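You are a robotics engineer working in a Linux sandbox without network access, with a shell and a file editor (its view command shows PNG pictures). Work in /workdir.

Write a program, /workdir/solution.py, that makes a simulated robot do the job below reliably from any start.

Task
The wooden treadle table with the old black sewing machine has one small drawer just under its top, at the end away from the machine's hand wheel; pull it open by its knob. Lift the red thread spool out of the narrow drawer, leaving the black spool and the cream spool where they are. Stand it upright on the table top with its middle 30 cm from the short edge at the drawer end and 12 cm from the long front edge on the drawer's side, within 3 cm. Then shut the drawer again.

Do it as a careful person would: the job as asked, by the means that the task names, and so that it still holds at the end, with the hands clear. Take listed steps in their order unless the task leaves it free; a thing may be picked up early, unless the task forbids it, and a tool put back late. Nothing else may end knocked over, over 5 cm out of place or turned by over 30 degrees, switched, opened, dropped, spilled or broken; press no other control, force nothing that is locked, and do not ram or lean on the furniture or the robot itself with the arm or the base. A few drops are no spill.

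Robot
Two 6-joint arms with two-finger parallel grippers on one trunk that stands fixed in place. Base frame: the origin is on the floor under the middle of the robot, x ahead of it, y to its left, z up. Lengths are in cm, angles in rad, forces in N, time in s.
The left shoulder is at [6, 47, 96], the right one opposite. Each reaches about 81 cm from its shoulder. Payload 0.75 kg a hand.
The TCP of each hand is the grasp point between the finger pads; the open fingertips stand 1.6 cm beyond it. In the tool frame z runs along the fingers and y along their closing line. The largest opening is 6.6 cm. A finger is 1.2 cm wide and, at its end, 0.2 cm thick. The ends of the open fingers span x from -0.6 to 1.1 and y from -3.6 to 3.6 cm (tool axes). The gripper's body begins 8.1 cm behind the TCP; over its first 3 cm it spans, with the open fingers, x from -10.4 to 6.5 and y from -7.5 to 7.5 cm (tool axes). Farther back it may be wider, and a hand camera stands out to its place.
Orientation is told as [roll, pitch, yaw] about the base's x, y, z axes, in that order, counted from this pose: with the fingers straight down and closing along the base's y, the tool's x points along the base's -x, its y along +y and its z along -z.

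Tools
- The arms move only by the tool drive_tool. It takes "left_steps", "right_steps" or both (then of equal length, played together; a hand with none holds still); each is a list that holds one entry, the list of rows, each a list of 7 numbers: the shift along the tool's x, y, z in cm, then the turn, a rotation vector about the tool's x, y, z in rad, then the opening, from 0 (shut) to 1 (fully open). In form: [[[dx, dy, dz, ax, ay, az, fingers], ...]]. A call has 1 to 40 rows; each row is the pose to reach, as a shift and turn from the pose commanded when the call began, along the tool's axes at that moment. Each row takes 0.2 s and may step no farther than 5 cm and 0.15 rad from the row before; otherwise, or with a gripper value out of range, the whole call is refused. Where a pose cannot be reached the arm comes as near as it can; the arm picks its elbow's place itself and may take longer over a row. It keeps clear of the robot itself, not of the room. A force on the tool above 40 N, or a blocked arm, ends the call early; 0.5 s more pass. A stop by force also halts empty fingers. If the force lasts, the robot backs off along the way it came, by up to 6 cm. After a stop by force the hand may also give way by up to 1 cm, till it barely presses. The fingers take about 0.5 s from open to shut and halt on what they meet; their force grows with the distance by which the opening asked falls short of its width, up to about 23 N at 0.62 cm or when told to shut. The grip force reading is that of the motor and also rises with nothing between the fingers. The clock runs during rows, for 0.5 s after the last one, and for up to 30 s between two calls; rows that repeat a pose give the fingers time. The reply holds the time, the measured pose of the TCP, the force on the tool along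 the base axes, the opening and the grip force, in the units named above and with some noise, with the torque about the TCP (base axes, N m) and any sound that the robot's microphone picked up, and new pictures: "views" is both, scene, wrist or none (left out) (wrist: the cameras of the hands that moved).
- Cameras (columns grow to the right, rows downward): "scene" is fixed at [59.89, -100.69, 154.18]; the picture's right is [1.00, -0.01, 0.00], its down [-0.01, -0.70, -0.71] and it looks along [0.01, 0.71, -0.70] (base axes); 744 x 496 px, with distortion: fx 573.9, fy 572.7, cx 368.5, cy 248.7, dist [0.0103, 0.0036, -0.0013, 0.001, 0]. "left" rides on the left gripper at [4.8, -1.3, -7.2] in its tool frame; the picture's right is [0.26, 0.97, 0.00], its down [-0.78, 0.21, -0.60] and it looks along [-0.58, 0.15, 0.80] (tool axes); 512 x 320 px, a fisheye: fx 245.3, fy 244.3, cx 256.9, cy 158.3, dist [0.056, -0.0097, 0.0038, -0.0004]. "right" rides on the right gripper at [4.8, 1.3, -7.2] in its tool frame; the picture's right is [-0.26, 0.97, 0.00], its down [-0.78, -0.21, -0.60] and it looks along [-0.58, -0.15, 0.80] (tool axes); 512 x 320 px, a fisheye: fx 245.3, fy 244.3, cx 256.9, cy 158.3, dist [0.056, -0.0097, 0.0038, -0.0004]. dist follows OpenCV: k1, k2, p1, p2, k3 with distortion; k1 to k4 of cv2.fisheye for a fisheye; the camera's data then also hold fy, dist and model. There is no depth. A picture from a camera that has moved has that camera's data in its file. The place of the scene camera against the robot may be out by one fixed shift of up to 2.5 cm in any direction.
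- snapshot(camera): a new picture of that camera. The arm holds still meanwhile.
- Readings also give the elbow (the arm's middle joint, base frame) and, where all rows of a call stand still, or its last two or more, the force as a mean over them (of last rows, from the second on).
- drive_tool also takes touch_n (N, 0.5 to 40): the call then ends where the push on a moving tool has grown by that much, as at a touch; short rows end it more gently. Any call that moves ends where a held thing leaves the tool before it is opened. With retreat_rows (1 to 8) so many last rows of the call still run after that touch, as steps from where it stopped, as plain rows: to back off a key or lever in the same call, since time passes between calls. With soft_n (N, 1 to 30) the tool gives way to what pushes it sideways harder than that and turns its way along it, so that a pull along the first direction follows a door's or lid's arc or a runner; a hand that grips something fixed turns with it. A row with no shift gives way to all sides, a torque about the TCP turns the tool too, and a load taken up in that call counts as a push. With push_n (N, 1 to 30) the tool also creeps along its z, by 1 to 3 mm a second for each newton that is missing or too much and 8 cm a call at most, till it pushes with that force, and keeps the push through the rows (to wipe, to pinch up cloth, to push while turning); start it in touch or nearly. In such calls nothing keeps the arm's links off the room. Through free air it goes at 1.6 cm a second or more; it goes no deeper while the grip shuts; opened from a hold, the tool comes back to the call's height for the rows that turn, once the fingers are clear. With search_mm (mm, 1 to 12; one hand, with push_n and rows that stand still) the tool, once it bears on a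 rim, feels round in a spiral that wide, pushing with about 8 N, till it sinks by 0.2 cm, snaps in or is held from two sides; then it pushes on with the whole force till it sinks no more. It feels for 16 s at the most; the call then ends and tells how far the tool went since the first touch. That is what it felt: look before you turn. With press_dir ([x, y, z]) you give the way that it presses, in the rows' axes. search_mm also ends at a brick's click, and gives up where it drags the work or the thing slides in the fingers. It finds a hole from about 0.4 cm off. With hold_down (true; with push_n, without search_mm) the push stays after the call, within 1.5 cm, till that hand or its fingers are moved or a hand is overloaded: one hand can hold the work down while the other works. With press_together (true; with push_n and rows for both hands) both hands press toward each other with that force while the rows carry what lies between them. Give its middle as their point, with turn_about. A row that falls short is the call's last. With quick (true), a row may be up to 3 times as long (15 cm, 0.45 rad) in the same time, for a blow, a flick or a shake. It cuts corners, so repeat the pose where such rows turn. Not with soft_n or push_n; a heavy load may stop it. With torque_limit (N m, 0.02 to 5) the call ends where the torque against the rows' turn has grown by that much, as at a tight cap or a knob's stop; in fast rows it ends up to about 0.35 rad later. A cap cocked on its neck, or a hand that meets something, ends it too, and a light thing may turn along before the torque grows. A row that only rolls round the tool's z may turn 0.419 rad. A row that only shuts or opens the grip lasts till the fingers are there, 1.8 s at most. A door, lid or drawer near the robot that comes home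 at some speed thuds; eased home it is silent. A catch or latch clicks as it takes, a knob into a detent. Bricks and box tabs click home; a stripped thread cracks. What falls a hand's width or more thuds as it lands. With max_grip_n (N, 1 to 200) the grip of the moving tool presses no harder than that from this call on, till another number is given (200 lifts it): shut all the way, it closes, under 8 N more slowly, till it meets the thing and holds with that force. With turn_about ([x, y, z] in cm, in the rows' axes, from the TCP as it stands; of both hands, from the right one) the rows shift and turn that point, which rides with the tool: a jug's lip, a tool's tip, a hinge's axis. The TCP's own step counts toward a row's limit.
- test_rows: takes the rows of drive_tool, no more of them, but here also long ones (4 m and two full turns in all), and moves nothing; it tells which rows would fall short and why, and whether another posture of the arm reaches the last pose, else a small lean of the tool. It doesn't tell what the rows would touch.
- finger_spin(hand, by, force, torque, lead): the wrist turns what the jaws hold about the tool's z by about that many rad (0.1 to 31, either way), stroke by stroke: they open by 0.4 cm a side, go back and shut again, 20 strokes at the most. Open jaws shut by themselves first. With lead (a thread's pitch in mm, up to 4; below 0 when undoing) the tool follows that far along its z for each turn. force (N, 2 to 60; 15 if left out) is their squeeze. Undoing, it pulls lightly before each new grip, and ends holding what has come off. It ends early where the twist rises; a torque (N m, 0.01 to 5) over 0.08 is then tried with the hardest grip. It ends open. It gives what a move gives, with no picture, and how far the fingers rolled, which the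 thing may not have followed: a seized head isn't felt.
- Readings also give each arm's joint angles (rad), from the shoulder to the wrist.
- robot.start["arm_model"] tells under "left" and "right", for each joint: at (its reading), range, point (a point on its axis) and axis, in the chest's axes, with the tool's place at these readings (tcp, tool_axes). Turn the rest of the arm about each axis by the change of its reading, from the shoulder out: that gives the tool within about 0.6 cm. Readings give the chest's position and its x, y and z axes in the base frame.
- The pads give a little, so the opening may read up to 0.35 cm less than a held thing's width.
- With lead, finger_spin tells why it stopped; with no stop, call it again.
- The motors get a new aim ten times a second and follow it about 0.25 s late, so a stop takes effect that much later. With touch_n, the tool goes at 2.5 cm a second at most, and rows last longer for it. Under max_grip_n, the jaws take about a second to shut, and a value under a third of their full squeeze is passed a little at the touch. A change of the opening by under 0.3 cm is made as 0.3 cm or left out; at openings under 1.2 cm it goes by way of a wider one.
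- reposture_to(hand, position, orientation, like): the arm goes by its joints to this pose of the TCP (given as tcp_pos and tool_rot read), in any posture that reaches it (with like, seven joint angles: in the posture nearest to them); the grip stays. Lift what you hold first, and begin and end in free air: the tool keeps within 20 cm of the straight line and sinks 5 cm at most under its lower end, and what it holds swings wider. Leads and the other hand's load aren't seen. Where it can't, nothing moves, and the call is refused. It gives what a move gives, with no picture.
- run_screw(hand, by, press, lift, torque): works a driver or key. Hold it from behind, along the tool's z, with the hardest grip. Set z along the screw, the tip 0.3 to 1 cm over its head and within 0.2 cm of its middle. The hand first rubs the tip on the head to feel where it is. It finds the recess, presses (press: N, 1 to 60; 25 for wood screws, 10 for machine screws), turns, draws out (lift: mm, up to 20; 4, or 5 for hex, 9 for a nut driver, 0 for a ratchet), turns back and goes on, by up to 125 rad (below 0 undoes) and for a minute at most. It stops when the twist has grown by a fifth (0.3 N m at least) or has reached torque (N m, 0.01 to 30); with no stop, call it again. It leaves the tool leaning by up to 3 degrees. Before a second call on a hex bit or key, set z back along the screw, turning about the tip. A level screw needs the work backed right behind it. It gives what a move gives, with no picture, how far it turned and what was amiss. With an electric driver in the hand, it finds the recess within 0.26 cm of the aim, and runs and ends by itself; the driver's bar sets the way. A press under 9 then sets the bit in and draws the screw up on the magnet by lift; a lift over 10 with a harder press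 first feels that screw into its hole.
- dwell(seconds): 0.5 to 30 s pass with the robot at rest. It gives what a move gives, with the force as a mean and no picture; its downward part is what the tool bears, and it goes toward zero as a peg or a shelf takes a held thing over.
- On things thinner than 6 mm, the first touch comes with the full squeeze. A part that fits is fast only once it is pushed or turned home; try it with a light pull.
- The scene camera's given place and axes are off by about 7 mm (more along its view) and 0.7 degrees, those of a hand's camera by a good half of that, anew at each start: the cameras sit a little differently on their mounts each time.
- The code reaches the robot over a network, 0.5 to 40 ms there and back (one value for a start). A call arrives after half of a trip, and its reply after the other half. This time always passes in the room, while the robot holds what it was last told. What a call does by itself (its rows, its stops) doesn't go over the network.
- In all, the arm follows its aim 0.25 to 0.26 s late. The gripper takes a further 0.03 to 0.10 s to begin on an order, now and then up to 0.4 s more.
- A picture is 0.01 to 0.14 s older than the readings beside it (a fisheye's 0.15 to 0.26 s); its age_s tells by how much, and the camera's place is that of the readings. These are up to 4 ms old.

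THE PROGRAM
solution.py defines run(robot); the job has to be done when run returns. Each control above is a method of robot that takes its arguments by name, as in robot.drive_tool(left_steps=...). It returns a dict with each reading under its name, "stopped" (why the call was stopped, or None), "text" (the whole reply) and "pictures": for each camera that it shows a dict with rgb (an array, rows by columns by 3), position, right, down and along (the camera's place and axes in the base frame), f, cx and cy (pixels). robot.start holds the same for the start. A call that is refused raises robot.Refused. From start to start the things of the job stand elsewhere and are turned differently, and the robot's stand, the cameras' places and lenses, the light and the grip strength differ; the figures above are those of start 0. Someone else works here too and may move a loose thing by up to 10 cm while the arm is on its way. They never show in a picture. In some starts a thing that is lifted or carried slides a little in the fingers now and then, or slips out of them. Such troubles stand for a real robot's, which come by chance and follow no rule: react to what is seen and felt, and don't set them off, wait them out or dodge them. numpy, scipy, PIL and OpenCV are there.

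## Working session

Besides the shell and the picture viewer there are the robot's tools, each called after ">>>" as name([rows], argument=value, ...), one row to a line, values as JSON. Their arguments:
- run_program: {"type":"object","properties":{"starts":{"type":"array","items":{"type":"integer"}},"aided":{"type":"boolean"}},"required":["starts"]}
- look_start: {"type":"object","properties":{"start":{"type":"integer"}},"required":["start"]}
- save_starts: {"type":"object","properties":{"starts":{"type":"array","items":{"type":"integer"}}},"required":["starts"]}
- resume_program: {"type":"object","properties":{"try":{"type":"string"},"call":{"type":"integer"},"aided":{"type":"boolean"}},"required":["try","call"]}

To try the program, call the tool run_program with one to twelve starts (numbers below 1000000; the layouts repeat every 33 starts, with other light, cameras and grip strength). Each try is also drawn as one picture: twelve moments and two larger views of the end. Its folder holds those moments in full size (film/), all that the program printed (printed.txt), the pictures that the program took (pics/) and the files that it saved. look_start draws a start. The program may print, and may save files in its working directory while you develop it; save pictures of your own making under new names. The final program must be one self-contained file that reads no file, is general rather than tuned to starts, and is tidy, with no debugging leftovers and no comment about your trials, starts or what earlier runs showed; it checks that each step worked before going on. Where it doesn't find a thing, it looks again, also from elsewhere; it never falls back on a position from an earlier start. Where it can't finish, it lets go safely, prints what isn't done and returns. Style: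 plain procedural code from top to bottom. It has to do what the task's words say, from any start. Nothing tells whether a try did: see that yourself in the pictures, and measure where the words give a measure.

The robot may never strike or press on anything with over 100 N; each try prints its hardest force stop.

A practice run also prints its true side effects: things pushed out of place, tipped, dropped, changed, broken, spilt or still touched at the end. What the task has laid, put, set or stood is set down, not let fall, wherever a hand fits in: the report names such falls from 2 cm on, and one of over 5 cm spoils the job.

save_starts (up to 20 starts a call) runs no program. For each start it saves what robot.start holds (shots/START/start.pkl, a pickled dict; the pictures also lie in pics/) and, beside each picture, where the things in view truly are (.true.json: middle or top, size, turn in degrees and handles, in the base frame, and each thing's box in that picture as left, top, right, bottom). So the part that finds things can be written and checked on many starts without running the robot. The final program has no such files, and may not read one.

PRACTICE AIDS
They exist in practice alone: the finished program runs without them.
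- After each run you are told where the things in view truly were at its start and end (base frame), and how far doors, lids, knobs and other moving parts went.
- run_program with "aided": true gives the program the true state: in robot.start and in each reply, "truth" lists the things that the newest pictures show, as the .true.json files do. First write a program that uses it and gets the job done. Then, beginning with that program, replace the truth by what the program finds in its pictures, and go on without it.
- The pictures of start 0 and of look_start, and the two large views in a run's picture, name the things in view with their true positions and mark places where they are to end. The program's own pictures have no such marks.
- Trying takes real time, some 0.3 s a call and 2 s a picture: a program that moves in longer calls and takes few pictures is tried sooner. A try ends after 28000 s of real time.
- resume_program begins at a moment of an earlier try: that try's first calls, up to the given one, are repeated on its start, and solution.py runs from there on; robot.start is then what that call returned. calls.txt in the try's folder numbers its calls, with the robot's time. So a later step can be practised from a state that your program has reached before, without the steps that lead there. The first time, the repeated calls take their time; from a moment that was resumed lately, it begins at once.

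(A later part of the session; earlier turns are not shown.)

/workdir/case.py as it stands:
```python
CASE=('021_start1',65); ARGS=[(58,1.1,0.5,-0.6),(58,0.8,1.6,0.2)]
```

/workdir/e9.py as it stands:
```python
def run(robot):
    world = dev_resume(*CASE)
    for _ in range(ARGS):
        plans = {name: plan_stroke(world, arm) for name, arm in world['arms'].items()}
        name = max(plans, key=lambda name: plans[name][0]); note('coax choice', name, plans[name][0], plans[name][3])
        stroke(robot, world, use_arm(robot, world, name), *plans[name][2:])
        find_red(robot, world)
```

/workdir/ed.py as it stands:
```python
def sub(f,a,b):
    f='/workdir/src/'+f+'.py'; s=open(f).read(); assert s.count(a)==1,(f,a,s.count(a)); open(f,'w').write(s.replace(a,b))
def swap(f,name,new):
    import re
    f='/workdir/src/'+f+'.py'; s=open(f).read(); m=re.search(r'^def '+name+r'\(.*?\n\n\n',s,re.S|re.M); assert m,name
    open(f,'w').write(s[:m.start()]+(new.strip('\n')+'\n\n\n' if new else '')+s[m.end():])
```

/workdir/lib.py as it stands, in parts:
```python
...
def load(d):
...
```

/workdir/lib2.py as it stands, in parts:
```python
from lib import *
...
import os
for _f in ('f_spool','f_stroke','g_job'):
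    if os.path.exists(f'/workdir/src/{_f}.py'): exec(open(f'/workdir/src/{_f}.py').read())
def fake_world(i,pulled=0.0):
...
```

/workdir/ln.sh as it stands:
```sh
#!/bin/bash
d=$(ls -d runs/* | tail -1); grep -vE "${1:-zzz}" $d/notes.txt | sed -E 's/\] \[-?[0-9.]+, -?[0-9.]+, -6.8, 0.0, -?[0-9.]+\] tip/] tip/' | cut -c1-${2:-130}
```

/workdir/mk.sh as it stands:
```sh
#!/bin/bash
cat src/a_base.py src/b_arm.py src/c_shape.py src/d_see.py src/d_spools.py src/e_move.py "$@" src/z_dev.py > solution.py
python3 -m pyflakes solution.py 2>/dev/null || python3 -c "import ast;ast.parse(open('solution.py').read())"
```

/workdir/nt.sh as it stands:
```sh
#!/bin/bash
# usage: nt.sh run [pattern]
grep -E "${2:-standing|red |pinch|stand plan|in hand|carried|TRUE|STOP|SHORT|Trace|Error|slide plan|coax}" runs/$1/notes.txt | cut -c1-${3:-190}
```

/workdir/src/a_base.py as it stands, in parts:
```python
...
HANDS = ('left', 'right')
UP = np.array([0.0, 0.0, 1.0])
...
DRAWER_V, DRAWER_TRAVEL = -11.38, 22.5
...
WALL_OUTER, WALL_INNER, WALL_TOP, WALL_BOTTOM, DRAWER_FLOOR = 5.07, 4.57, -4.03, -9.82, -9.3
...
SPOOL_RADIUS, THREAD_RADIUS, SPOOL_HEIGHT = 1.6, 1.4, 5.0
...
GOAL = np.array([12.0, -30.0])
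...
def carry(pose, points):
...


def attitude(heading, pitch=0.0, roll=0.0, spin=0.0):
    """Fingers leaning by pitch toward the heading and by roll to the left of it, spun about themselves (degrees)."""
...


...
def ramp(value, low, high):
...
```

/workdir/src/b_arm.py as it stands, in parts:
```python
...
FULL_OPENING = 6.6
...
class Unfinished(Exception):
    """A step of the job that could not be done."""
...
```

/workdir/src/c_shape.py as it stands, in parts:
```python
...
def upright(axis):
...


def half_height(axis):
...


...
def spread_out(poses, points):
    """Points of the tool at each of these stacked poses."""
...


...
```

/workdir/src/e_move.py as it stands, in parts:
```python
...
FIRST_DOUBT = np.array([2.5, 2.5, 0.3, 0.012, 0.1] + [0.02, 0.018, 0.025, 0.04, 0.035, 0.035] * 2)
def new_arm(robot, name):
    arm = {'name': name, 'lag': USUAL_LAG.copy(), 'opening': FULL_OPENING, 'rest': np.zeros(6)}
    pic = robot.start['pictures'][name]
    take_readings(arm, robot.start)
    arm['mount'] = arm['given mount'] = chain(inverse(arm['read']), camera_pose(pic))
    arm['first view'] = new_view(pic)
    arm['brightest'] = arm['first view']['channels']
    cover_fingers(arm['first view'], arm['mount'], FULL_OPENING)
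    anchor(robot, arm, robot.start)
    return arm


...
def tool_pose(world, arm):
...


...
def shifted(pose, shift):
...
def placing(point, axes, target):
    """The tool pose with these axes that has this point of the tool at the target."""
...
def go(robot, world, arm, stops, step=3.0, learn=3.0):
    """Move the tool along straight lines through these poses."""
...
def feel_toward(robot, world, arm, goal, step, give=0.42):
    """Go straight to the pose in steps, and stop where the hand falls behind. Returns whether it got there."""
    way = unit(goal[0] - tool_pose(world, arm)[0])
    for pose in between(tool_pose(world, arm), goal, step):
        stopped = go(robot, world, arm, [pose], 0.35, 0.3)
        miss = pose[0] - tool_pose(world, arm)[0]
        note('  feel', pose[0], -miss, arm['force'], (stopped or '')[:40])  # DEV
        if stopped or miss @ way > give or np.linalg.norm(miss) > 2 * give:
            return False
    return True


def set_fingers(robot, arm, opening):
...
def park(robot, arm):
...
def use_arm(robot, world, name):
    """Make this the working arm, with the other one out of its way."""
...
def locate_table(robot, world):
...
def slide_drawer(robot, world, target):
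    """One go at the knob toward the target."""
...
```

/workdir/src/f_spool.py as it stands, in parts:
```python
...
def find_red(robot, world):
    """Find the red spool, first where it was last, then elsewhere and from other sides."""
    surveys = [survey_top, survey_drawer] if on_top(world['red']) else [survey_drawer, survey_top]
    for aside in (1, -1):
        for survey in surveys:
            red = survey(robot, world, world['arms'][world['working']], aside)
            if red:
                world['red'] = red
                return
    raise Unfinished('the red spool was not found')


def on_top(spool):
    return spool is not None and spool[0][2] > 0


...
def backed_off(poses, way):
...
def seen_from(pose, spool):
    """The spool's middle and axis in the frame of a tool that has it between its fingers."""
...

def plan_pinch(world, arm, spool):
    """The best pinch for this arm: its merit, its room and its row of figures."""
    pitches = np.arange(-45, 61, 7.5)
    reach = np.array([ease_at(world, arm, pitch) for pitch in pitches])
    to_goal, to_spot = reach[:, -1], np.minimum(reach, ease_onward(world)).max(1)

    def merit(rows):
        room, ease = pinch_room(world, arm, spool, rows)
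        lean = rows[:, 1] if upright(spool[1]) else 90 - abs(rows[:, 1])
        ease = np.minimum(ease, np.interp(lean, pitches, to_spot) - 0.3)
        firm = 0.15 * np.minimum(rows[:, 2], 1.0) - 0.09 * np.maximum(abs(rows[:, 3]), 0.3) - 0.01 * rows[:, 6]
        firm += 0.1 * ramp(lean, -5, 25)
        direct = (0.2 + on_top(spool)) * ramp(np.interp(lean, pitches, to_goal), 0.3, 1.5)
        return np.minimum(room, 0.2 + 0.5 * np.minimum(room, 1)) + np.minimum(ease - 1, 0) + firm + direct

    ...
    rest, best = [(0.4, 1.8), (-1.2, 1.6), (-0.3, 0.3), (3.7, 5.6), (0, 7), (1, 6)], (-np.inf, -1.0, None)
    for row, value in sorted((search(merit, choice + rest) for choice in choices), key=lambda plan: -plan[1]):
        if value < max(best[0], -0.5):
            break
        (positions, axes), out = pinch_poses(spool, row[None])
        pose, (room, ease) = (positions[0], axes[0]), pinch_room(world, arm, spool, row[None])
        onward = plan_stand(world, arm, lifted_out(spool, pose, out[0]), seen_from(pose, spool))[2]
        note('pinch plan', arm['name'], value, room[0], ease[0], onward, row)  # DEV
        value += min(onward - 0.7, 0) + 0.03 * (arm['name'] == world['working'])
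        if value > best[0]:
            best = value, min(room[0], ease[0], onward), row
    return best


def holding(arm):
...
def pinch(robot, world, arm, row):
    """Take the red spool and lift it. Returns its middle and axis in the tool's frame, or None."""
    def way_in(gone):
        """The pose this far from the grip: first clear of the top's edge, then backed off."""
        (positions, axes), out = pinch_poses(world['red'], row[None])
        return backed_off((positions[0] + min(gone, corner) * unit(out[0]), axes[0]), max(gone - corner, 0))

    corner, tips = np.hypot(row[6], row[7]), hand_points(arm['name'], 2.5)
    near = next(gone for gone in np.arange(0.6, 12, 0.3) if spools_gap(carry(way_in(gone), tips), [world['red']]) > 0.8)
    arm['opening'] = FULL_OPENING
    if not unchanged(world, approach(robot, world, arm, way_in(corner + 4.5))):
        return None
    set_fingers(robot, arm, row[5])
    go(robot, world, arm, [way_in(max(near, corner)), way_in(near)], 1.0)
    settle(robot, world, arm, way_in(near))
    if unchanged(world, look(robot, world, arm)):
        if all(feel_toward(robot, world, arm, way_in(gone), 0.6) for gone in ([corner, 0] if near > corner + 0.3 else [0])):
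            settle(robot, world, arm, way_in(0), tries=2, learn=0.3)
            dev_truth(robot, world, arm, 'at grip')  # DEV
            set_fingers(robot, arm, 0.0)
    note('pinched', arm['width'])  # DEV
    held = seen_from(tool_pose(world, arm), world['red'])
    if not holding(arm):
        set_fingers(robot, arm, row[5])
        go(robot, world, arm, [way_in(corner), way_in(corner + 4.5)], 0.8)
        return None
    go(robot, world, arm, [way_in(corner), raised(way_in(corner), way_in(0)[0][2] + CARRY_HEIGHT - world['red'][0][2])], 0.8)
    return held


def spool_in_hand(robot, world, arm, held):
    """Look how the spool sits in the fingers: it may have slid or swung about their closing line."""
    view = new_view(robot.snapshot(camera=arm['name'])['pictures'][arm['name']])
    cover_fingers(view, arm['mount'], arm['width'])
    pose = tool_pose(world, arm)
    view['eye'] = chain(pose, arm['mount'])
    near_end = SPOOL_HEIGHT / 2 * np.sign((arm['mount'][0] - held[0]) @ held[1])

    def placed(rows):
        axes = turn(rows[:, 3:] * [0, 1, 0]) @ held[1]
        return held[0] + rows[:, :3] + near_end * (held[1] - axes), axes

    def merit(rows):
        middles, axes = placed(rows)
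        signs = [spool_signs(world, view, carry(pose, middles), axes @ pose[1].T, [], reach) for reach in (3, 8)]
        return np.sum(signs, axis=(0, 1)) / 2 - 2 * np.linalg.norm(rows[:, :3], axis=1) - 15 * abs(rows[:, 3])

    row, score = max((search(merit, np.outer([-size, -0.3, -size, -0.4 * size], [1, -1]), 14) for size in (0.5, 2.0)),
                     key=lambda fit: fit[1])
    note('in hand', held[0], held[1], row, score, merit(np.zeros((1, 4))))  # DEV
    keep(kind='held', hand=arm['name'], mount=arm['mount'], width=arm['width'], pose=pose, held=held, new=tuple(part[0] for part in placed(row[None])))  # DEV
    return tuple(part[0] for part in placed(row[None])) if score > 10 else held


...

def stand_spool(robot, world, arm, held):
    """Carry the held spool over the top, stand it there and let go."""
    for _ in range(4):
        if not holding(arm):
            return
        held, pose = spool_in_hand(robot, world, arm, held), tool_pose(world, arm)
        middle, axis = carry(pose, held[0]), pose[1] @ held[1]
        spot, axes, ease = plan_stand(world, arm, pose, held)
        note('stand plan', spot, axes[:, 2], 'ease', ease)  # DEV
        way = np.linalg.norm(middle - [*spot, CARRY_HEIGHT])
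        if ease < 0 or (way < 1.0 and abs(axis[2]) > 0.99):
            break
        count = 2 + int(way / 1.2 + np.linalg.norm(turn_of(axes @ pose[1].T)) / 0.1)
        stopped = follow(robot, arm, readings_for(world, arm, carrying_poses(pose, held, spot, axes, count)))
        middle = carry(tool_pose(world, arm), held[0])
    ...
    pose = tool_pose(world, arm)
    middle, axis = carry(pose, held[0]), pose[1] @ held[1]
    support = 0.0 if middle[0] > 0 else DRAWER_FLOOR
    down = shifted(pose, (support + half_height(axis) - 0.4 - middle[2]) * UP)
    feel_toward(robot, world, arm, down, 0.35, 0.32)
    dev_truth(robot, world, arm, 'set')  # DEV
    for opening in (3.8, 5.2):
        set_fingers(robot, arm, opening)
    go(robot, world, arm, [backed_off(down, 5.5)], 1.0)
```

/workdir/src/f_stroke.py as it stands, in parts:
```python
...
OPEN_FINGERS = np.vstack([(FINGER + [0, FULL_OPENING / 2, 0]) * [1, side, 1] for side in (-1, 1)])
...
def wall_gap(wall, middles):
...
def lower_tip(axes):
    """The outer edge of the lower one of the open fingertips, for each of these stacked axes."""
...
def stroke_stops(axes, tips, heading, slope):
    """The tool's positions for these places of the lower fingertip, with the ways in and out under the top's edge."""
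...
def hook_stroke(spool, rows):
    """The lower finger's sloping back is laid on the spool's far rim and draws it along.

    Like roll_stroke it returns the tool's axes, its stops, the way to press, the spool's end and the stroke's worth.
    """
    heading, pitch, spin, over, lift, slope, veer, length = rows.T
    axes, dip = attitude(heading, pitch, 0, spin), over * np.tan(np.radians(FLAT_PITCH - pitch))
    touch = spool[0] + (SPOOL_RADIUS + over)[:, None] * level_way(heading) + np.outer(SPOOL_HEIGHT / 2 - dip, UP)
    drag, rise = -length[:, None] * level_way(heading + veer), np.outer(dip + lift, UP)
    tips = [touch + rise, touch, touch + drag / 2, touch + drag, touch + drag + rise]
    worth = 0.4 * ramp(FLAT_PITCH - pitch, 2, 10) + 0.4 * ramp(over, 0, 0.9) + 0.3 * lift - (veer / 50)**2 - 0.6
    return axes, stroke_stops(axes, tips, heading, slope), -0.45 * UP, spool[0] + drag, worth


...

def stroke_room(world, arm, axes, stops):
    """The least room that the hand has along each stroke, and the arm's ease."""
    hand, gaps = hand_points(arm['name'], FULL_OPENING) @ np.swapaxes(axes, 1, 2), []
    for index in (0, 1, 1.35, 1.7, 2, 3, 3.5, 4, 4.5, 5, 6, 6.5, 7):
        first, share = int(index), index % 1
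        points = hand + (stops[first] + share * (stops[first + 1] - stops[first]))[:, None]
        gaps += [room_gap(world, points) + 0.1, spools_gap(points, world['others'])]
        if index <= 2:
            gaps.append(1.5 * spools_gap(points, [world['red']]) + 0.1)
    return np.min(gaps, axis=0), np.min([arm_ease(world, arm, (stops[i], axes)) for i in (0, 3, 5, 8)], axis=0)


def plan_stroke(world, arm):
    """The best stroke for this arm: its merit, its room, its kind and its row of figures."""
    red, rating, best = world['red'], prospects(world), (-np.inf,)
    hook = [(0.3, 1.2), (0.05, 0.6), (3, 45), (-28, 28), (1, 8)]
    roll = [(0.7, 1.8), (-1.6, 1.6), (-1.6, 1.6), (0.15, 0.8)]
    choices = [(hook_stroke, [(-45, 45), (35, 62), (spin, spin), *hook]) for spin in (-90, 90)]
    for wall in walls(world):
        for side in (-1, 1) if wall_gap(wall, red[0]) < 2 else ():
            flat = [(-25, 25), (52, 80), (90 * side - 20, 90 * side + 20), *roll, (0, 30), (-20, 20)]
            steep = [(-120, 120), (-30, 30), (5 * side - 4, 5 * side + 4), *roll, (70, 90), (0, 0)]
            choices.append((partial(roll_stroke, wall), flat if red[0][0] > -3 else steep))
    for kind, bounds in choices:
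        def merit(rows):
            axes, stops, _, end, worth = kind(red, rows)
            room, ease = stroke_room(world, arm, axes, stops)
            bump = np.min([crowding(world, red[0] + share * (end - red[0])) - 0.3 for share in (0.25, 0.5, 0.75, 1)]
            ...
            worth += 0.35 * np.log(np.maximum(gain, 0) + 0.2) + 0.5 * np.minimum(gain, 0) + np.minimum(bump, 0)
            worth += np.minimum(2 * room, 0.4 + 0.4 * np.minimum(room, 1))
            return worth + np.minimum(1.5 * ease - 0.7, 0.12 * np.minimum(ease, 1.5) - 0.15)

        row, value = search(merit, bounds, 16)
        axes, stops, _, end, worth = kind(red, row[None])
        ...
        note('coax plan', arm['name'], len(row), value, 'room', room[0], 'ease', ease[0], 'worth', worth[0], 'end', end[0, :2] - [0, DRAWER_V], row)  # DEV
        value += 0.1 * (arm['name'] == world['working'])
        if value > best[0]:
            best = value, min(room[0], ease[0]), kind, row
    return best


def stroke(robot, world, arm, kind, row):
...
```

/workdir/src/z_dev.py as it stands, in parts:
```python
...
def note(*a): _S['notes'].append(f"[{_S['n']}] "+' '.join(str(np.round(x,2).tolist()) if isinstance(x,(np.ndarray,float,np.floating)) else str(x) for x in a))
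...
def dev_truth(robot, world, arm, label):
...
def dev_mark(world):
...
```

```bash
cd /workdir && python3 -c "import scipy;print(scipy.__version__)" && cat > /tmp/e.py <<'EOF'
from ed import *
swap('f_stroke','roll_stroke','''
def roll_stroke(wall, lengthwise, spool, rows):
    """The lower fingertip presses the spool to a wall and rolls it along that."""
    heading, pitch, spin, depth, behind, length, aside, slope, veer = rows.T
    axes, toward, gap = attitude(heading, pitch, 0, spin), wall[:3], wall_gap(wall, spool[0])
    points = spread_out(placing(lower_tip(axes), axes, -np.outer(depth, UP)), OPEN_FINGERS)
    points[np.linalg.norm(points[..., :2], axis=-1) > 4.5] = 9.0
    tips, worth = [], 0.6 * ramp(depth, 0.7, 1.25) + 0.3 * aside - 0.3 * max(gap - 0.8, 0) - 0.75
    for rolled in (0 * length, length / 2, length):
        along = points @ lengthwise + (rolled - behind)[:, None]
        reach = np.where(abs(along) < SPOOL_RADIUS, points @ toward + np.sqrt(abs(SPOOL_RADIUS**2 - along**2)), -9)
        # Only the finger's inner edge, which is every other point, bites, and only below the spool's flange.
        biting, touching = np.where(points[..., 2] < -0.45, reach, -9)[:, ::2], np.where(points[..., 2] < 0, reach, -9)
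        ahead = along[np.arange(len(rows)), 2 * biting.argmax(1)]
        worth -= 2 * np.maximum(touching.max(1) - biting.max(1) - 0.08, 0) + 2 * np.maximum(abs(ahead + 0.27) - 0.6, 0)
        shift = np.c_[2 * rolled - behind, gap - biting.max(1), SPOOL_HEIGHT / 2 - depth]
        tips.append(spool[0] + shift @ [lengthwise, toward, UP])
    tips = [tips[0] - np.outer(gap + aside, toward), *tips, tips[-1] - np.outer(aside, toward)]
    end = spool[0] + gap * toward + np.outer(length, lengthwise)
    return axes, stroke_stops(axes, tips, heading + veer, slope), 0.65 * toward, end, worth
''')
sub('f_stroke','roll = [(0.7, 1.8), (-1.6, 1.6), (-1.6, 1.6), (0.15, 0.8)]','roll = [(0.7, 1.8), (0, 1.6), (0.8, 1.8), (0.15, 0.8)]')
sub('f_stroke','''        for side in (-1, 1) if wall_gap(wall, red[0]) < 2 else ():
''','''        ways = np.cross(UP, wall[:3]) * [[1], [-1]]
        kind = partial(roll_stroke, wall, ways[np.argmax(rating(red[0] + 1.2 * ways))])
        for side in (-1, 1) if wall_gap(wall, red[0]) < 2 else ():
''')
sub('f_stroke','choices.append((partial(roll_stroke, wall), flat','choices.append((kind, flat')
sub('f_stroke','worth += np.minimum(2 * room, 0.4 + 0.4 * np.minimum(room, 1))','worth += np.interp(room, (-5, 0, 0.3, 1), (-20, 0, 0.5, 0.8))')
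EOF
PYTHONPATH=. python3 /tmp/e.py
cat > s5.py <<'EOF'
from lib2 import *
import lib2
S=pickle.load(open('survey.pkl','rb'))
old=lib2.search
def de(merit,bounds,rounds=12,size=60,gens=None):
    rng,(low,high)=np.random.default_rng(0),np.array(bounds,float).T
    rows=rng.uniform(low,high,(4*size,len(low))); merits=merit(rows)
    for i in range(gens or int(rounds*1.6)):
        best=np.argsort(-merits)[:max(12,size//2-i)]; rows,merits=rows[best],merits[best]
        a,b,c=rng.integers(len(rows),size=(3,size))
        a=np.minimum(a,rng.integers(len(rows),size=size))
        fresh=np.clip(rows[a]+rng.uniform(.3,1.,(size,1))*(rows[b]-rows[c])+rng.normal(size=(size,len(low)))*(high-low)*0.06*0.9**i,low,high)
        rows,merits=np.vstack([rows,fresh]),np.r_[merits,merit(fresh)]
    return rows[np.argmax(merits)],merits.max()
def both(merit,bounds,rounds=12):
    out=[]
    for f in (old,de,lambda m,b,r: de(m,b,r,gens=45)):
        t=time.time(); r=f(merit,bounds,rounds); out.append('%.2f (%.1fs)'%(r[1],time.time()-t))
    if r[1]>-1: print(len(bounds),*out)
    return r
lib2.search=both
for i in map(int,sys.argv[2:]):
    w=fake_world(i,22.5); w['others']=[(p-[.28,0,0],UP) for p in S[i]['spools'][1:]]; w['red']=(S[i]['spools'][0]-[.28,0,0],UP)
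    n='left' if S[i]['arm']=='left' else 'right'; print('==',i)
    if sys.argv[1]=='s': plan_stroke(w,w['arms'][n])
    else: plan_pinch(w,w['arms'][n],w['red'])
EOF
export OMP_NUM_THREADS=1; (python3 s5.py s 12 4 16 23 28 > o0.txt 2>&1 & python3 s5.py p 13 11 29 5 > o1.txt 2>&1; wait); paste o0.txt o1.txt | column -t -s$'\t'
```

```text
1.16.1bash: column: command not found
```

```bash
cd /workdir && paste o0.txt o1.txt
```

```text
== 12	== 13
9 0.30 (1.0s) 0.35 (1.1s) 0.36 (1.8s)	8 0.26 (0.6s) 0.29 (0.6s) 0.30 (1.3s)
9 0.34 (1.2s) 0.35 (1.1s) 0.37 (1.8s)	8 0.25 (0.7s) 0.30 (0.7s) 0.33 (1.5s)
== 4	8 -1.01 (0.7s) -0.56 (0.7s) -0.55 (1.5s)
9 0.14 (1.1s) 0.14 (1.1s) 0.18 (1.8s)	8 0.10 (0.8s) 0.12 (0.7s) 0.15 (1.5s)
9 0.18 (1.1s) 0.15 (1.1s) 0.19 (1.8s)	8 0.21 (0.7s) 0.26 (0.7s) 0.27 (1.5s)
== 16	8 0.36 (0.7s) 0.34 (0.7s) 0.38 (1.5s)
9 -0.02 (1.1s) 0.04 (1.0s) 0.06 (1.7s)	== 11
9 0.09 (1.0s) 0.06 (1.0s) 0.11 (1.7s)	8 -0.23 (0.7s) -0.18 (0.7s) -0.06 (1.5s)
== 23	8 -0.42 (0.7s) -0.13 (0.7s) -0.11 (1.5s)
8 -0.54 (1.0s) -0.29 (0.9s) -0.27 (1.6s)	8 -0.01 (0.7s) 0.05 (0.7s) 0.06 (1.5s)
8 -0.29 (1.0s) -0.74 (0.9s) -0.74 (1.7s)	8 -0.40 (0.7s) -0.36 (0.7s) -0.30 (1.5s)
9 -0.17 (1.1s) -0.36 (1.0s) -0.34 (1.7s)	8 -0.01 (0.7s) 0.04 (0.7s) 0.05 (1.5s)
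9 -0.36 (1.0s) -0.35 (1.1s) -0.29 (1.8s)	== 29
== 28	8 0.46 (0.7s) 0.45 (0.7s) 0.46 (1.5s)
8 0.67 (1.1s) 0.68 (1.0s) 0.68 (1.8s)	8 0.15 (0.7s) 0.16 (0.7s) 0.17 (1.4s)
8 0.61 (1.1s) 0.44 (1.1s) 0.46 (1.8s)	8 -0.06 (0.6s) -0.03 (0.6s) -0.02 (1.4s)
9 -0.38 (1.2s) -0.38 (1.1s) -0.36 (1.8s)	8 -0.09 (0.6s) -0.09 (0.7s) -0.09 (1.4s)
9 -0.43 (1.2s) -0.40 (1.1s) -0.39 (1.8s)	8 0.65 (0.7s) 0.65 (0.7s) 0.66 (1.4s)
	== 5
	8 0.31 (0.7s) 0.32 (0.7s) 0.34 (1.5s)
	8 0.62 (0.7s) 0.62 (0.7s) 0.63 (1.5s)
	8 -0.88 (0.7s) -0.64 (0.7s) -0.58 (1.5s)
	8 0.04 (0.7s) 0.05 (0.7s) 0.10 (1.6s)
	8 0.57 (0.8s) 0.57 (0.7s) 0.57 (1.6s)
	8 0.47 (0.7s) 0.47 (0.7s) 0.48 (1.5s)
```

```bash
cd /workdir && cat > /tmp/e.py <<'EOF'
from ed import *
swap('f_spool','search','''
def search(merit, bounds, rounds=24):
    """The best row of figures within these bounds, found by breeding random ones, and its merit."""
    rng, (low, high) = np.random.default_rng(0), np.array(bounds, float).T
    rows = rng.uniform(low, high, (300, len(low)))
    merits = merit(rows)
    for i in range(rounds):
        best = np.argsort(-merits)[:max(12, 30 - i)]
        a, b, c, d = rng.choice(best, (4, 60))
        parents = np.where((merits[a] > merits[b])[:, None], rows[a], rows[b])
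        change = rng.uniform(0.3, 1, (60, 1)) * (rows[c] - rows[d]) + rng.normal(size=parents.shape) * (high - low) * 0.07 * 0.9**i
        fresh = np.clip(parents + change, low, high)
        rows, merits = np.vstack([rows[best], fresh]), np.r_[merits[best], merit(fresh)]
    return rows[np.argmax(merits)], merits.max()
''')
sub('f_spool','[1, -1]), 14) for size','[1, -1])) for size')
sub('f_stroke','search(merit, bounds, 16)','search(merit, bounds, 32)')
EOF
PYTHONPATH=. python3 /tmp/e.py
echo "CASE=('021_start12',70); ARGS=3" > case.py; ./mk.sh src/f_spool.py src/f_stroke.py e9.py case.py
```

```text
(no output)
```

>>> resume_program(try="021_start12", call=70, aided=true)

```text
start 12: the program ran to its end; ended at 314 s after 96 calls; force stops 0; side effects: none; picture: runs/028_start12/film.png
truly, at the start (base frame, cm): treadle table drawer middle [59.1, 5.8, 68.4], slid to 0.0 (shut 0.0, open 22.5); treadle table top top [75.5, -16.5, 76.0], turned -70.0 degrees
truly, at the end (base frame, cm): treadle table drawer middle [38.0, -1.9, 68.4], slid to 22.5 (shut 0.0, open 22.5); thread spool middle [48.2, 5.0, 69.2], turned 155.0 degrees; treadle table top top [75.5, -16.5, 76.0], turned -70.0 degrees; thread spool middle [39.5, -4.3, 69.2], turned -90.0 degrees; thread spool middle [51.7, 0.3, 69.2], turned -90.0 degrees
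truly, parts that move: treadle table drawer slides from 0 (shut) to 225 (open) mm: 0 at the start, 0 to 225 on the way, 225 at the end
```

```bash
cd /workdir && ./ln.sh "path|vantage|coax plan|feel|look|red in" 170
```

```text
[0] coax choice right 0.42 [-0.63, 62.19, 103.66, 1.27, 0.39, 0.9, 0.25, 23.84, -16.98]
[17] TRUE beside [-6.89, -14.02, -6.8, 0.0, -90.0] tip [7.76, -11.94, -2.48] low [6.14, -11.07, -5.55]
[18]   pressed [0.38, -0.77, -0.05] [-10.3, -22.6, 12.9]
[19] TRUE pressed [-6.89, -14.02, -6.8, 0.0, -90.0] tip [8.19, -11.64, -2.55] low [6.59, -10.8, -5.64]
[20]   dragged [0.39, -0.73, -0.04] [15.0, 18.1, -13.2]
[21] TRUE dragged [-6.89, -14.02, -6.8, 0.0, -90.0] tip [7.31, -11.47, -2.51] low [5.73, -10.61, -5.61]
[22]   dragged [0.41, -0.67, -0.08] [14.6, 15.8, -12.1]
[23] TRUE dragged [-6.89, -14.02, -6.8, 0.0, -90.0] tip [6.42, -11.31, -2.57] low [4.83, -10.46, -5.66]
[26] TRUE out [-6.89, -14.02, -6.8, 0.0, -90.0] tip [-0.75, -10.07, 2.19] low [-2.36, -9.2, -0.89]
[33] standing [-7.04, -14.05, 61.87, -1.8] [5.27, -8.48, 28.28, 25.69] [5.27, -14.02, 8.01, -4.43]
[33] coax choice right 0.56 [5.83, 58.27, -87.69, 1.26, 0.42, 0.86, 0.4, 19.2, 11.42]
[49] TRUE beside [-6.89, -14.02, -6.8, 0.0, -90.0] tip [7.58, -11.07, -2.43] low [5.69, -11.11, -5.47]
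[50]   pressed [0.35, -0.77, -0.13] [-10.4, -20.8, 12.4]
[51] TRUE pressed [5.13, -14.03, -6.8, 0.0, -90.0] tip [7.93, -10.85, -2.65] low [6.04, -10.88, -5.69]
[52]   dragged [0.37, -0.83, -0.2] [15.5, 15.7, -13.9]
[53] TRUE dragged [5.13, -14.03, -6.8, 0.0, -90.0] tip [7.08, -10.78, -2.72] low [5.19, -10.83, -5.76]
[54]   dragged [0.21, -0.66, -0.18] [14.3, 15.1, -14.6]
[55] TRUE dragged [4.3, -8.41, -6.8, 0.0, -175.0] tip [6.06, -10.45, -2.69] low [4.17, -10.51, -5.73]
[58] TRUE out [-6.98, -13.99, -6.8, 0.0, -90.0] tip [-0.34, -12.46, 2.23] low [-2.21, -12.46, -0.82]
[64] standing [-7.0, -14.02, 61.89, -1.65] [4.43, -8.42, 34.83, 30.97] [5.28, -14.08, 10.06, -3.78]
[64] coax choice right 0.78 [8.74, 58.04, 95.64, 1.25, 0.99, 1.42, 0.56, 27.21, 0.73]
[69] red stranger [-4.35, -11.85, -6.8] 7.869999885559082
[80] TRUE beside [-6.98, -13.99, -6.8, 0.0, -90.0] tip [7.41, -11.24, -2.43] low [5.52, -11.17, -5.47]
[81]   pressed [0.31, -0.69, -0.03] [-10.5, -19.4, 12.6]
[82] TRUE pressed [-6.89, -14.02, -6.8, 0.0, -90.0] tip [7.65, -10.68, -2.56] low [5.74, -10.63, -5.58]
[83]   dragged [0.43, -0.75, -0.01] [13.6, 15.2, -14.1]
[84] TRUE dragged [-6.89, -14.02, -6.8, 0.0, -90.0] tip [6.35, -10.71, -2.54] low [4.44, -10.66, -5.57]
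[85]   dragged [0.56, -0.72, 0.19] [14.6, 14.1, -14.4]
[86] TRUE dragged [3.45, -8.42, -6.8, 0.0, 155.0] tip [5.07, -10.61, -2.33] low [3.18, -10.55, -5.37]
[89] TRUE out [-7.91, -14.18, -6.8, 0.0, -90.0] tip [-0.52, -11.9, 2.0] low [-2.45, -11.84, -1.01]
[96] standing [-8.09, -14.18, 60.75, -2.1] [3.68, -8.52, 32.72, 26.31] [5.18, -14.05, 12.56, -4.26]
```

```bash
cd /workdir && cat > src/g_job.py <<'EOF'
# ---------------------------------------------------------------- the job

def move_drawer(robot, world, target):
    for _ in range(6):
        if abs(world['pulled'] - target) < 0.4:
            return
        slide_drawer(robot, world, target)
    raise Unfinished('the drawer did not go all the way')


def best_plan(world, plan):
    """The better of the two arms' plans: the arm's name, the room that the plan has, and its other parts."""
    plans = {name: plan(world, arm) for name, arm in world['arms'].items()}
    name = max(plans, key=lambda name: plans[name][0] + 0.1 * (name == world['working']))
    return name, *plans[name][1:]


def bring_spool(robot, world):
    """Look for the red spool and coax or carry it on, till it is seen to stand at its place."""
    wanted_room = 0.3
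    for _ in range(20):
        find_red(robot, world)
        dev_mark(world)  # DEV
        middle, axis = red = world['red']
        if on_top(red) and upright(axis) and np.linalg.norm(middle[:2] - GOAL) < 2:
            return
        in_drawer = upright(axis) and not on_top(red)
        name, room, row = (None, -1, None) if in_drawer and middle[0] > 1.5 else best_plan(world, plan_pinch)
        if in_drawer and room < wanted_room:
            if world['pulled'] < DRAWER_TRAVEL - 0.6:
                move_drawer(robot, world, DRAWER_TRAVEL)
                continue
            stroking, stroke_room, gain, kind, figures = best_plan(world, plan_stroke)
            note('coax choice', stroking, stroke_room, gain, figures)  # DEV
            if stroke_room > min(room, 0) - 0.3 * (room < 0) and gain > 0.3:
                stroke(robot, world, use_arm(robot, world, stroking), kind, figures)
                continue
        if room < 0:
            raise Unfinished('there is no room to take the red spool')
        arm = use_arm(robot, world, name)
        if pinch(robot, world, arm, row):
            stand_spool(robot, world, arm)
        else:
            wanted_room += 0.15
    raise Unfinished('the red spool did not get to its place')


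def run(robot):
    world = {'pulled': 0.0, 'others': [], 'red': None, 'working': None,
             'state': np.zeros(len(FIRST_DOUBT)), 'covariance': np.diag(FIRST_DOUBT**2),
             'arms': {name: new_arm(robot, name) for name in HANDS}}
    steps_left = ['open the drawer', 'stand the red spool at its place', 'shut the drawer']
    try:
        dev_truth(robot, world, None, '')  # DEV
        locate_table(robot, world)
        move_drawer(robot, world, DRAWER_TRAVEL)
        steps_left.pop(0)
        bring_spool(robot, world)
        steps_left.pop(0)
        world['others'] = []
        move_drawer(robot, world, 0.0)
        steps_left = ['make sure that the red spool is still at its place']
        bring_spool(robot, world)
        print('Done: the red spool stands at its place and the drawer is shut.')
    except (Unfinished, robot.Refused) as reason:
        print(f"Stopped because {reason}. Not done: {'; '.join(steps_left)}.")
    if world['working']:
        arm = world['arms'][world['working']]
        with suppress(robot.Refused):
            if arm['held']:
                set_down(robot, world, arm)
            set_fingers(robot, arm, FULL_OPENING)
            park(robot, arm)


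EOF
cat > /tmp/e.py <<'EOF'
from ed import *
sub('g_job','''            if stroke_room > min(room, 0) - 0.3 * (room < 0) and gain > 0.3:''','''            if gain > 0.3 and stroke_room > (0 if room > 0 else -0.3):''')
sub('g_job','stroking, stroke_room, gain','stroking, leeway, gain')
sub('g_job',"stroking, stroke_room, gain, figures)  # DEV","stroking, leeway, gain, figures)  # DEV") if False else None
EOF
python3 - <<'EOF'
import re
s=open('/workdir/src/g_job.py').read()
s=s.replace("if stroke_room > min(room, 0) - 0.3 * (room < 0) and gain > 0.3:","if gain > 0.3 and leeway > (0 if room > 0 else -0.3):").replace('stroke_room','leeway')
open('/workdir/src/g_job.py','w').write(s)
EOF
cat > /tmp/e.py <<'EOF'
from ed import *
sub('f_spool','''def plan_pinch(world, arm, spool):
    """The best pinch for this arm: its merit, its room and its row of figures."""
    pitches = np.arange(-45, 61, 7.5)
''','''def plan_pinch(world, arm):
    """The best pinch of the red spool for this arm: its merit, its room and its row of figures."""
    spool, pitches = world['red'], np.arange(-45, 61, 7.5)
''')
sub('f_spool','''        firm += 0.1 * ramp(lean, -5, 25)
''','''        firm += 0.1 * ramp(lean, -5, 25)
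        firm -= 0.5 * (attitude(rows[:, 0], rows[:, 1])[..., 2] @ spool[1] > 0)
''')
sub('f_spool',"value += min(onward - 0.7, 0) + 0.03 * (arm['name'] == world['working'])","value += min(onward - 0.7, 0)")
sub('f_spool','''            if red:
                world['red'] = red
                return
''','''            if red:
                world['red'] = right_way_up(red, world['red'])
                return
''')
sub('f_spool','''def on_top(spool):''','''def right_way_up(spool, before):
    """The spool with its axis toward the end that belongs on top; one that fell has that end farther off."""
    if upright(spool[1]) or before is None:
        return spool
    toward_top = spool[0] - before[0] if upright(before[1]) else before[1]
    return spool[0], spool[1] * np.copysign(1, spool[1] @ toward_top)


def on_top(spool):''')
sub('f_spool','''    """Take the red spool and lift it. Returns its middle and axis in the tool's frame, or None."""''','''    """Take the red spool and lift it. Returns whether the hand has it."""''')
sub('f_spool','''way_in(corner + 4.5))):
        return None''','''way_in(corner + 4.5))):
        return False''')
sub('f_spool','''    held = seen_from(tool_pose(world, arm), world['red'])
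    if not holding(arm):
        set_fingers(robot, arm, row[5])
        go(robot, world, arm, [way_in(corner), way_in(corner + 4.5)], 0.8)
        return None
''','''    if not holding(arm):
        set_fingers(robot, arm, row[5])
        go(robot, world, arm, [way_in(corner), way_in(corner + 4.5)], 0.8)
        return False
    arm['held'] = seen_from(tool_pose(world, arm), world['red'])
''')
sub('f_spool','''0.8)
    return held
''','''0.8)
    return True
''')
sub('f_spool','''def spool_in_hand(robot, world, arm, held):''','''def spool_in_hand(robot, world, arm):''')
sub('f_spool','''    pose = tool_pose(world, arm)
    view['eye'] = chain''','''    pose, held = tool_pose(world, arm), arm['held']
    view['eye'] = chain''')
sub('f_spool','''def stand_spool(robot, world, arm, held):
    """Carry the held spool over the top, stand it there and let go."""
    for _ in range(4):
        if not holding(arm):
            return
        held, pose = spool_in_hand(robot, world, arm, held), tool_pose(world, arm)
''','''def stand_spool(robot, world, arm):
    """Carry the held spool over the top, stand it there and let go."""
    for _ in range(4):
        if not holding(arm):
            break
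        held = arm['held'] = spool_in_hand(robot, world, arm)
        pose = tool_pose(world, arm)
''')
sub('f_spool','''    pose = tool_pose(world, arm)
    middle, axis = carry(pose, held[0]), pose[1] @ held[1]
    support = 0.0 if middle[0] > 0 else DRAWER_FLOOR
    down = shifted(pose, (support + half_height(axis) - 0.4 - middle[2]) * UP)
    feel_toward(robot, world, arm, down, 0.35, 0.32)
''','''    set_down(robot, world, arm)


def set_down(robot, world, arm):
    """Lower the held spool, if it is still there, till it rests on what is under it; then let go and back off."""
    pose, held, arm['held'] = tool_pose(world, arm), arm['held'], None
    middle, axis = carry(pose, held[0]), pose[1] @ held[1]
    support = 0.0 if middle[0] > 0 else DRAWER_FLOOR
    down = shifted(pose, (support + half_height(axis) - 0.4 - middle[2]) * UP)
    if holding(arm):
        feel_toward(robot, world, arm, down, 0.35, 0.32)
''')
sub('f_spool','''    go(robot, world, arm, [backed_off(down, 5.5)], 1.0)''','''    go(robot, world, arm, [backed_off(tool_pose(world, arm), 5.3)], 1.0)''')
sub('e_move',"'opening': FULL_OPENING, 'rest': np.zeros(6)}","'opening': FULL_OPENING, 'held': None, 'rest': np.zeros(6)}")
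sub('f_stroke','''    """The best stroke for this arm: its merit, its room, its kind and its row of figures."""''','''    """The best stroke for this arm: its merit, its room, its gain, its kind and its row of figures."""''')
sub('f_stroke','''        value += 0.1 * (arm['name'] == world['working'])
        if value > best[0]:
            best = value, min(room[0], ease[0]), kind, row''','''        if value > best[0]:
            best = value, min(room[0], ease[0]), rating(end)[0] - rating(red[0][None])[0], kind, row''')
EOF
PYTHONPATH=. python3 /tmp/e.py; echo './mk.sh src/f_spool.py src/f_stroke.py src/g_job.py' > full.sh; chmod +x full.sh; ./full.sh
```

```text
(no output)
```

>>> run_program(starts=[0,8,6,30,28,19], aided=true)

```text
start 0: the program ran to its end; ended at 318 s after 153 calls; force stops 1, the hardest at 40 N; side effects: none; picture: runs/029_start0/film.png
truly, at the start (base frame, cm): treadle table drawer middle [59.1, 5.8, 68.4], slid to 0.0 (shut 0.0, open 22.5); treadle table top top [75.5, -16.5, 76.0], turned -70.0 degrees
truly, at the end (base frame, cm): treadle table drawer middle [59.1, 5.8, 68.4], slid to 0.0 (shut 0.0, open 22.5); thread spool middle [63.6, -12.6, 78.5], turned 131.0 degrees; treadle table top top [75.5, -16.5, 76.0], turned -70.0 degrees
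truly, parts that move: treadle table drawer slides from 0 (shut) to 225 (open) mm: 0 at the start, 0 to 225 on the way, 0 at the end; old sewing machine hand wheel turns from 0 (shut) to 360 (open) degrees: -0 at the start, -0 to -0 on the way, -0 at the end
Done: the red spool stands at its place and the drawer is shut.

start 8: the program ran to its end; ended at 334 s after 171 calls; force stops 0; side effects: none; picture: runs/029_start8/film.png
truly, at the start (base frame, cm): treadle table drawer middle [60.1, -2.3, 68.4], slid to 0.0 (shut 0.0, open 22.5); treadle table top top [55.9, -29.7, 76.0], turned -115.0 degrees; old sewing machine hand wheel middle [56.9, -54.6, 89.2], turned to -0.0 degrees (shut 0.0, open 360.0)
truly, at the end (base frame, cm): treadle table drawer middle [60.1, -2.3, 68.4], slid to -0.0 (shut 0.0, open 22.5); thread spool middle [50.9, -18.1, 78.5], turned -121.0 degrees; treadle table top top [55.9, -29.7, 76.0], turned -115.0 degrees; old sewing machine hand wheel middle [56.9, -54.6, 89.2], turned to -0.0 degrees (shut 0.0, open 360.0)
truly, parts that move: treadle table drawer slides from 0 (shut) to 225 (open) mm: 0 at the start, 0 to 225 on the way, -0 at the end; old sewing machine hand wheel turns from 0 (shut) to 360 (open) degrees: -0 at the start, -0 to -0 on the way, -0 at the end
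Done: the red spool stands at its place and the drawer is shut.

start 6: the program ran to its end; ended at 456 s after 233 calls; force stops 0; side effects: none; picture: runs/029_start6/film.png
truly, at the start (base frame, cm): treadle table drawer middle [59.1, 10.8, 68.4], slid to 0.0 (shut 0.0, open 22.5); treadle table top top [75.5, -11.5, 76.0], turned -70.0 degrees
truly, at the end (base frame, cm): treadle table drawer middle [59.1, 10.8, 68.4], slid to -0.0 (shut 0.0, open 22.5); thread spool middle [63.3, -7.9, 78.5], turned 47.0 degrees; treadle table top top [75.5, -11.5, 76.0], turned -70.0 degrees
truly, parts that move: treadle table drawer slides from 0 (shut) to 225 (open) mm: 0 at the start, 0 to 225 on the way, -0 at the end; old sewing machine hand wheel turns from 0 (shut) to 360 (open) degrees: -0 at the start, -0 to -0 on the way, -0 at the end
Done: the red spool stands at its place and the drawer is shut.

start 30: the program ran to its end; ended at 236 s after 102 calls; force stops 0; side effects: old spool tipped; picture: runs/029_start30/film.png
truly, at the start (base frame, cm): treadle table drawer middle [60.1, -2.3, 68.4], slid to 0.0 (shut 0.0, open 22.5); treadle table top top [55.9, -29.7, 76.0], turned -115.0 degrees; old sewing machine hand wheel middle [56.9, -54.6, 89.2], turned to -0.0 degrees (shut 0.0, open 360.0)
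truly, at the end (base frame, cm): treadle table drawer middle [39.7, 7.2, 68.4], slid to 22.5 (shut 0.0, open 22.5); thread spool middle [37.9, 6.6, 68.3], turned 16.0 degrees; treadle table top top [55.9, -29.7, 76.0], turned -115.0 degrees; old sewing machine hand wheel middle [56.9, -54.6, 89.2], turned to -0.0 degrees (shut 0.0, open 360.0)
truly, parts that move: treadle table drawer slides from 0 (shut) to 225 (open) mm: 0 at the start, 0 to 225 on the way, 225 at the end; old sewing machine hand wheel turns from 0 (shut) to 360 (open) degrees: -0 at the start, -0 to -0 on the way, -0 at the end
Stopped because there is no room to take the red spool. Not done: stand the red spool at its place; shut the drawer.

start 28: the program ran to its end; ended at 337 s after 180 calls; force stops 3, the hardest at 40 N; side effects: none; picture: runs/029_start28/film.png
truly, at the start (base frame, cm): treadle table drawer middle [59.1, 5.8, 68.4], slid to 0.0 (shut 0.0, open 22.5); treadle table top top [75.5, -16.5, 76.0], turned -70.0 degrees
truly, at the end (base frame, cm): treadle table drawer middle [59.1, 5.8, 68.4], slid to -0.0 (shut 0.0, open 22.5); thread spool middle [63.6, -12.1, 78.5], turned -43.0 degrees; treadle table top top [75.5, -16.5, 76.0], turned -70.0 degrees
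truly, parts that move: treadle table drawer slides from 0 (shut) to 225 (open) mm: 0 at the start, 0 to 225 on the way, -0 at the end; old sewing machine hand wheel turns from 0 (shut) to 360 (open) degrees: -0 at the start, -0 to -0 on the way, -0 at the end
Done: the red spool stands at its place and the drawer is shut.

start 19: the program ran to its end; ended at 298 s after 142 calls; force stops 0; side effects: none; picture: runs/029_start19/film.png
truly, at the start (base frame, cm): treadle table drawer middle [59.1, 5.8, 68.4], slid to 0.0 (shut 0.0, open 22.5); treadle table top top [75.5, -16.5, 76.0], turned -70.0 degrees
truly, at the end (base frame, cm): treadle table drawer middle [59.1, 5.8, 68.4], slid to 0.0 (shut 0.0, open 22.5); thread spool middle [63.9, -12.6, 78.5], turned 24.0 degrees; treadle table top top [75.5, -16.5, 76.0], turned -70.0 degrees
truly, parts that move: treadle table drawer slides from 0 (shut) to 225 (open) mm: 0 at the start, 0 to 225 on the way, 0 at the end; old sewing machine hand wheel turns from 0 (shut) to 360 (open) degrees: -0 at the start, -0 to -0 on the way, -0 at the end
Done: the red spool stands at its place and the drawer is shut.
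```

```bash
cd /workdir && ./nt.sh 029_start30 "standing|red |pinch|stand plan|in hand|carried|TRUE|STOP|SHORT|Trace|Error|coax choice|pressed|dragged|feel" 200
```

```text
[48] standing [-2.45, -14.27, 103.08, 31.7] [-1.23, -8.83, 60.79, -4.2] [-13.3, -8.84, 43.42, -0.75]
[48] red in drawer [-2.45, -14.27, -6.8, 0.0, 0.0, 1.0, 103.08, 31.7] [-2.44, -14.28, -6.8, 0.0, 0.0, 1.0, 102.88, 31.88]
[48] pinch plan left -0.01 -0.02 1.53 2.09 [-48.27, 43.54, 0.4, 1.6, -0.28, 3.7, 0.11, 1.21]
[48] pinch plan right -0.35 -0.56 1.26 2.18 [61.57, 35.12, 0.4, 1.6, -0.3, 3.7, 0.31, 5.27]
[48] coax choice left 0.8 3.97 [-10.04, 54.65, -90.0, 0.9, 0.6, 15.64, -0.24, 5.85]
[51] red again [-2.59, -14.41, -6.8, -0.14, -0.14, 22.02, 0.65]
[54]   feel [-0.42, -14.26, 0.37] [-0.13, -0.03, -0.04] [-9.6, 11.8, 8.5] 
[55]   feel [0.13, -14.47, 0.26] [-0.12, 0.03, -0.12] [-9.9, 11.8, 7.2] 
[56]   feel [0.68, -14.68, 0.15] [0.02, -0.04, -0.13] [-10.6, 11.3, 8.5] 
[57] TRUE beside [-2.56, -14.21, -6.8, 0.0, 59.0] tip [1.93, -15.25, -0.91] low [-0.11, -14.86, -3.83]
[58]   pressed [0.21, 0.05, 0.44] [-7.2, 10.6, 11.3]
[59] TRUE pressed [-2.43, -14.26, -6.8, 2.0, 59.0] tip [2.13, -15.16, -1.55] low [0.11, -14.8, -4.49]
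[60]   dragged [0.21, 0.01, 0.38] [9.5, -12.1, -8.4]
[61] TRUE dragged [-5.28, -13.6, -6.8, 0.0, 58.0] tip [-0.75, -14.68, -1.62] low [-2.77, -14.33, -4.55]
[62]   dragged [0.21, -0.03, 0.32] [9.3, -11.8, -8.7]
[63] TRUE dragged [-8.0, -13.21, -6.8, 0.0, 58.0] tip [-3.63, -14.19, -1.67] low [-5.65, -13.84, -4.61]
[66] TRUE out [-8.13, -13.16, -6.8, 0.0, 58.0] tip [-7.22, -13.53, 2.41] low [-9.26, -13.14, -0.5]
[73] standing [-8.07, -13.2, 61.01, 13.67] [-1.22, -8.84, 65.18, -4.2] [-13.31, -8.87, 42.96, -0.75]
[73] red in drawer [-8.07, -13.2, -6.8, 0.0, 0.0, 1.0, 61.01, 13.67] [-8.06, -13.21, -6.8, 0.0, 0.0, 1.0, 60.78, 13.86]
[73] pinch plan left 0.91 1.0 3.61 1.9 [-75.08, 23.47, 0.99, 0.39, 0.04, 5.4, 0.03, 5.99]
[73] pinch plan right 0.97 0.97 1.05 1.32 [89.83, 16.58, 0.95, 1.41, 0.23, 5.59, 0.0, 4.72]
[75] red again [-8.37, -13.16, -6.8, -0.3, 0.04, 29.25, 0.9]
[78] red again [-8.1, -13.27, -6.8, 0.27, -0.11, 36.6, 1.0]
[79]   feel [-8.2, -13.31, -2.3] [0.0, -0.18, 0.11] [-7.6, 9.2, 6.8] 
[80]   feel [-8.19, -13.3, -2.88] [-0.06, 0.05, -0.03] [-9.2, 9.6, 6.9] 
[81]   feel [-8.18, -13.29, -3.46] [0.07, 0.1, -0.13] [-11.2, 9.8, 6.9] 
[82]   feel [-8.18, -13.27, -4.03] [0.25, 0.13, 0.12] [-6.2, 8.1, 7.6] 
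[83]   feel [-8.17, -13.26, -4.61] [0.16, 0.15, 0.02] [-6.4, 7.3, 7.2] 
[84]   feel [-8.16, -13.25, -5.19] [0.03, 0.01, -0.05] [-11.2, 12.0, 7.6] 
[85]   feel [-8.15, -13.24, -5.76] [0.2, -0.13, 0.29] [-4.5, 3.2, 6.5] 
[88] TRUE at grip [-8.13, -13.16, -6.8, 0.0, 58.0] tip [-8.18, -13.48, -7.51] low [-4.72, -12.56, -7.51]
[89] pinched 3.04
[91] TRUE set [-9.9, -12.67, -7.7, 90.0, 16.0] tip [-8.31, -13.6, -0.47] low [-4.85, -12.69, -0.5]
[100] standing [-1.26, -8.8, 71.29, -3.75] [-13.61, -8.52, 43.95, -1.05]
[100] red in drawer [-13.61, -8.52, -6.8, 0.0, 0.0, 1.0, 43.95, -1.05] [-9.91, -12.72, -7.7, -0.68, 0.73, 0.0, 52.41, 32.4]
[100] pinch plan left -0.31 -0.46 1.0 0.2 [132.86, -41.63, 1.8, -1.16, -0.23, 3.7, 0.0, 2.57]
[100] pinch plan left -0.35 -0.45 1.03 0.61 [312.86, 42.0, 0.73, -1.2, 0.3, 3.7, 0.0, 1.32]
```

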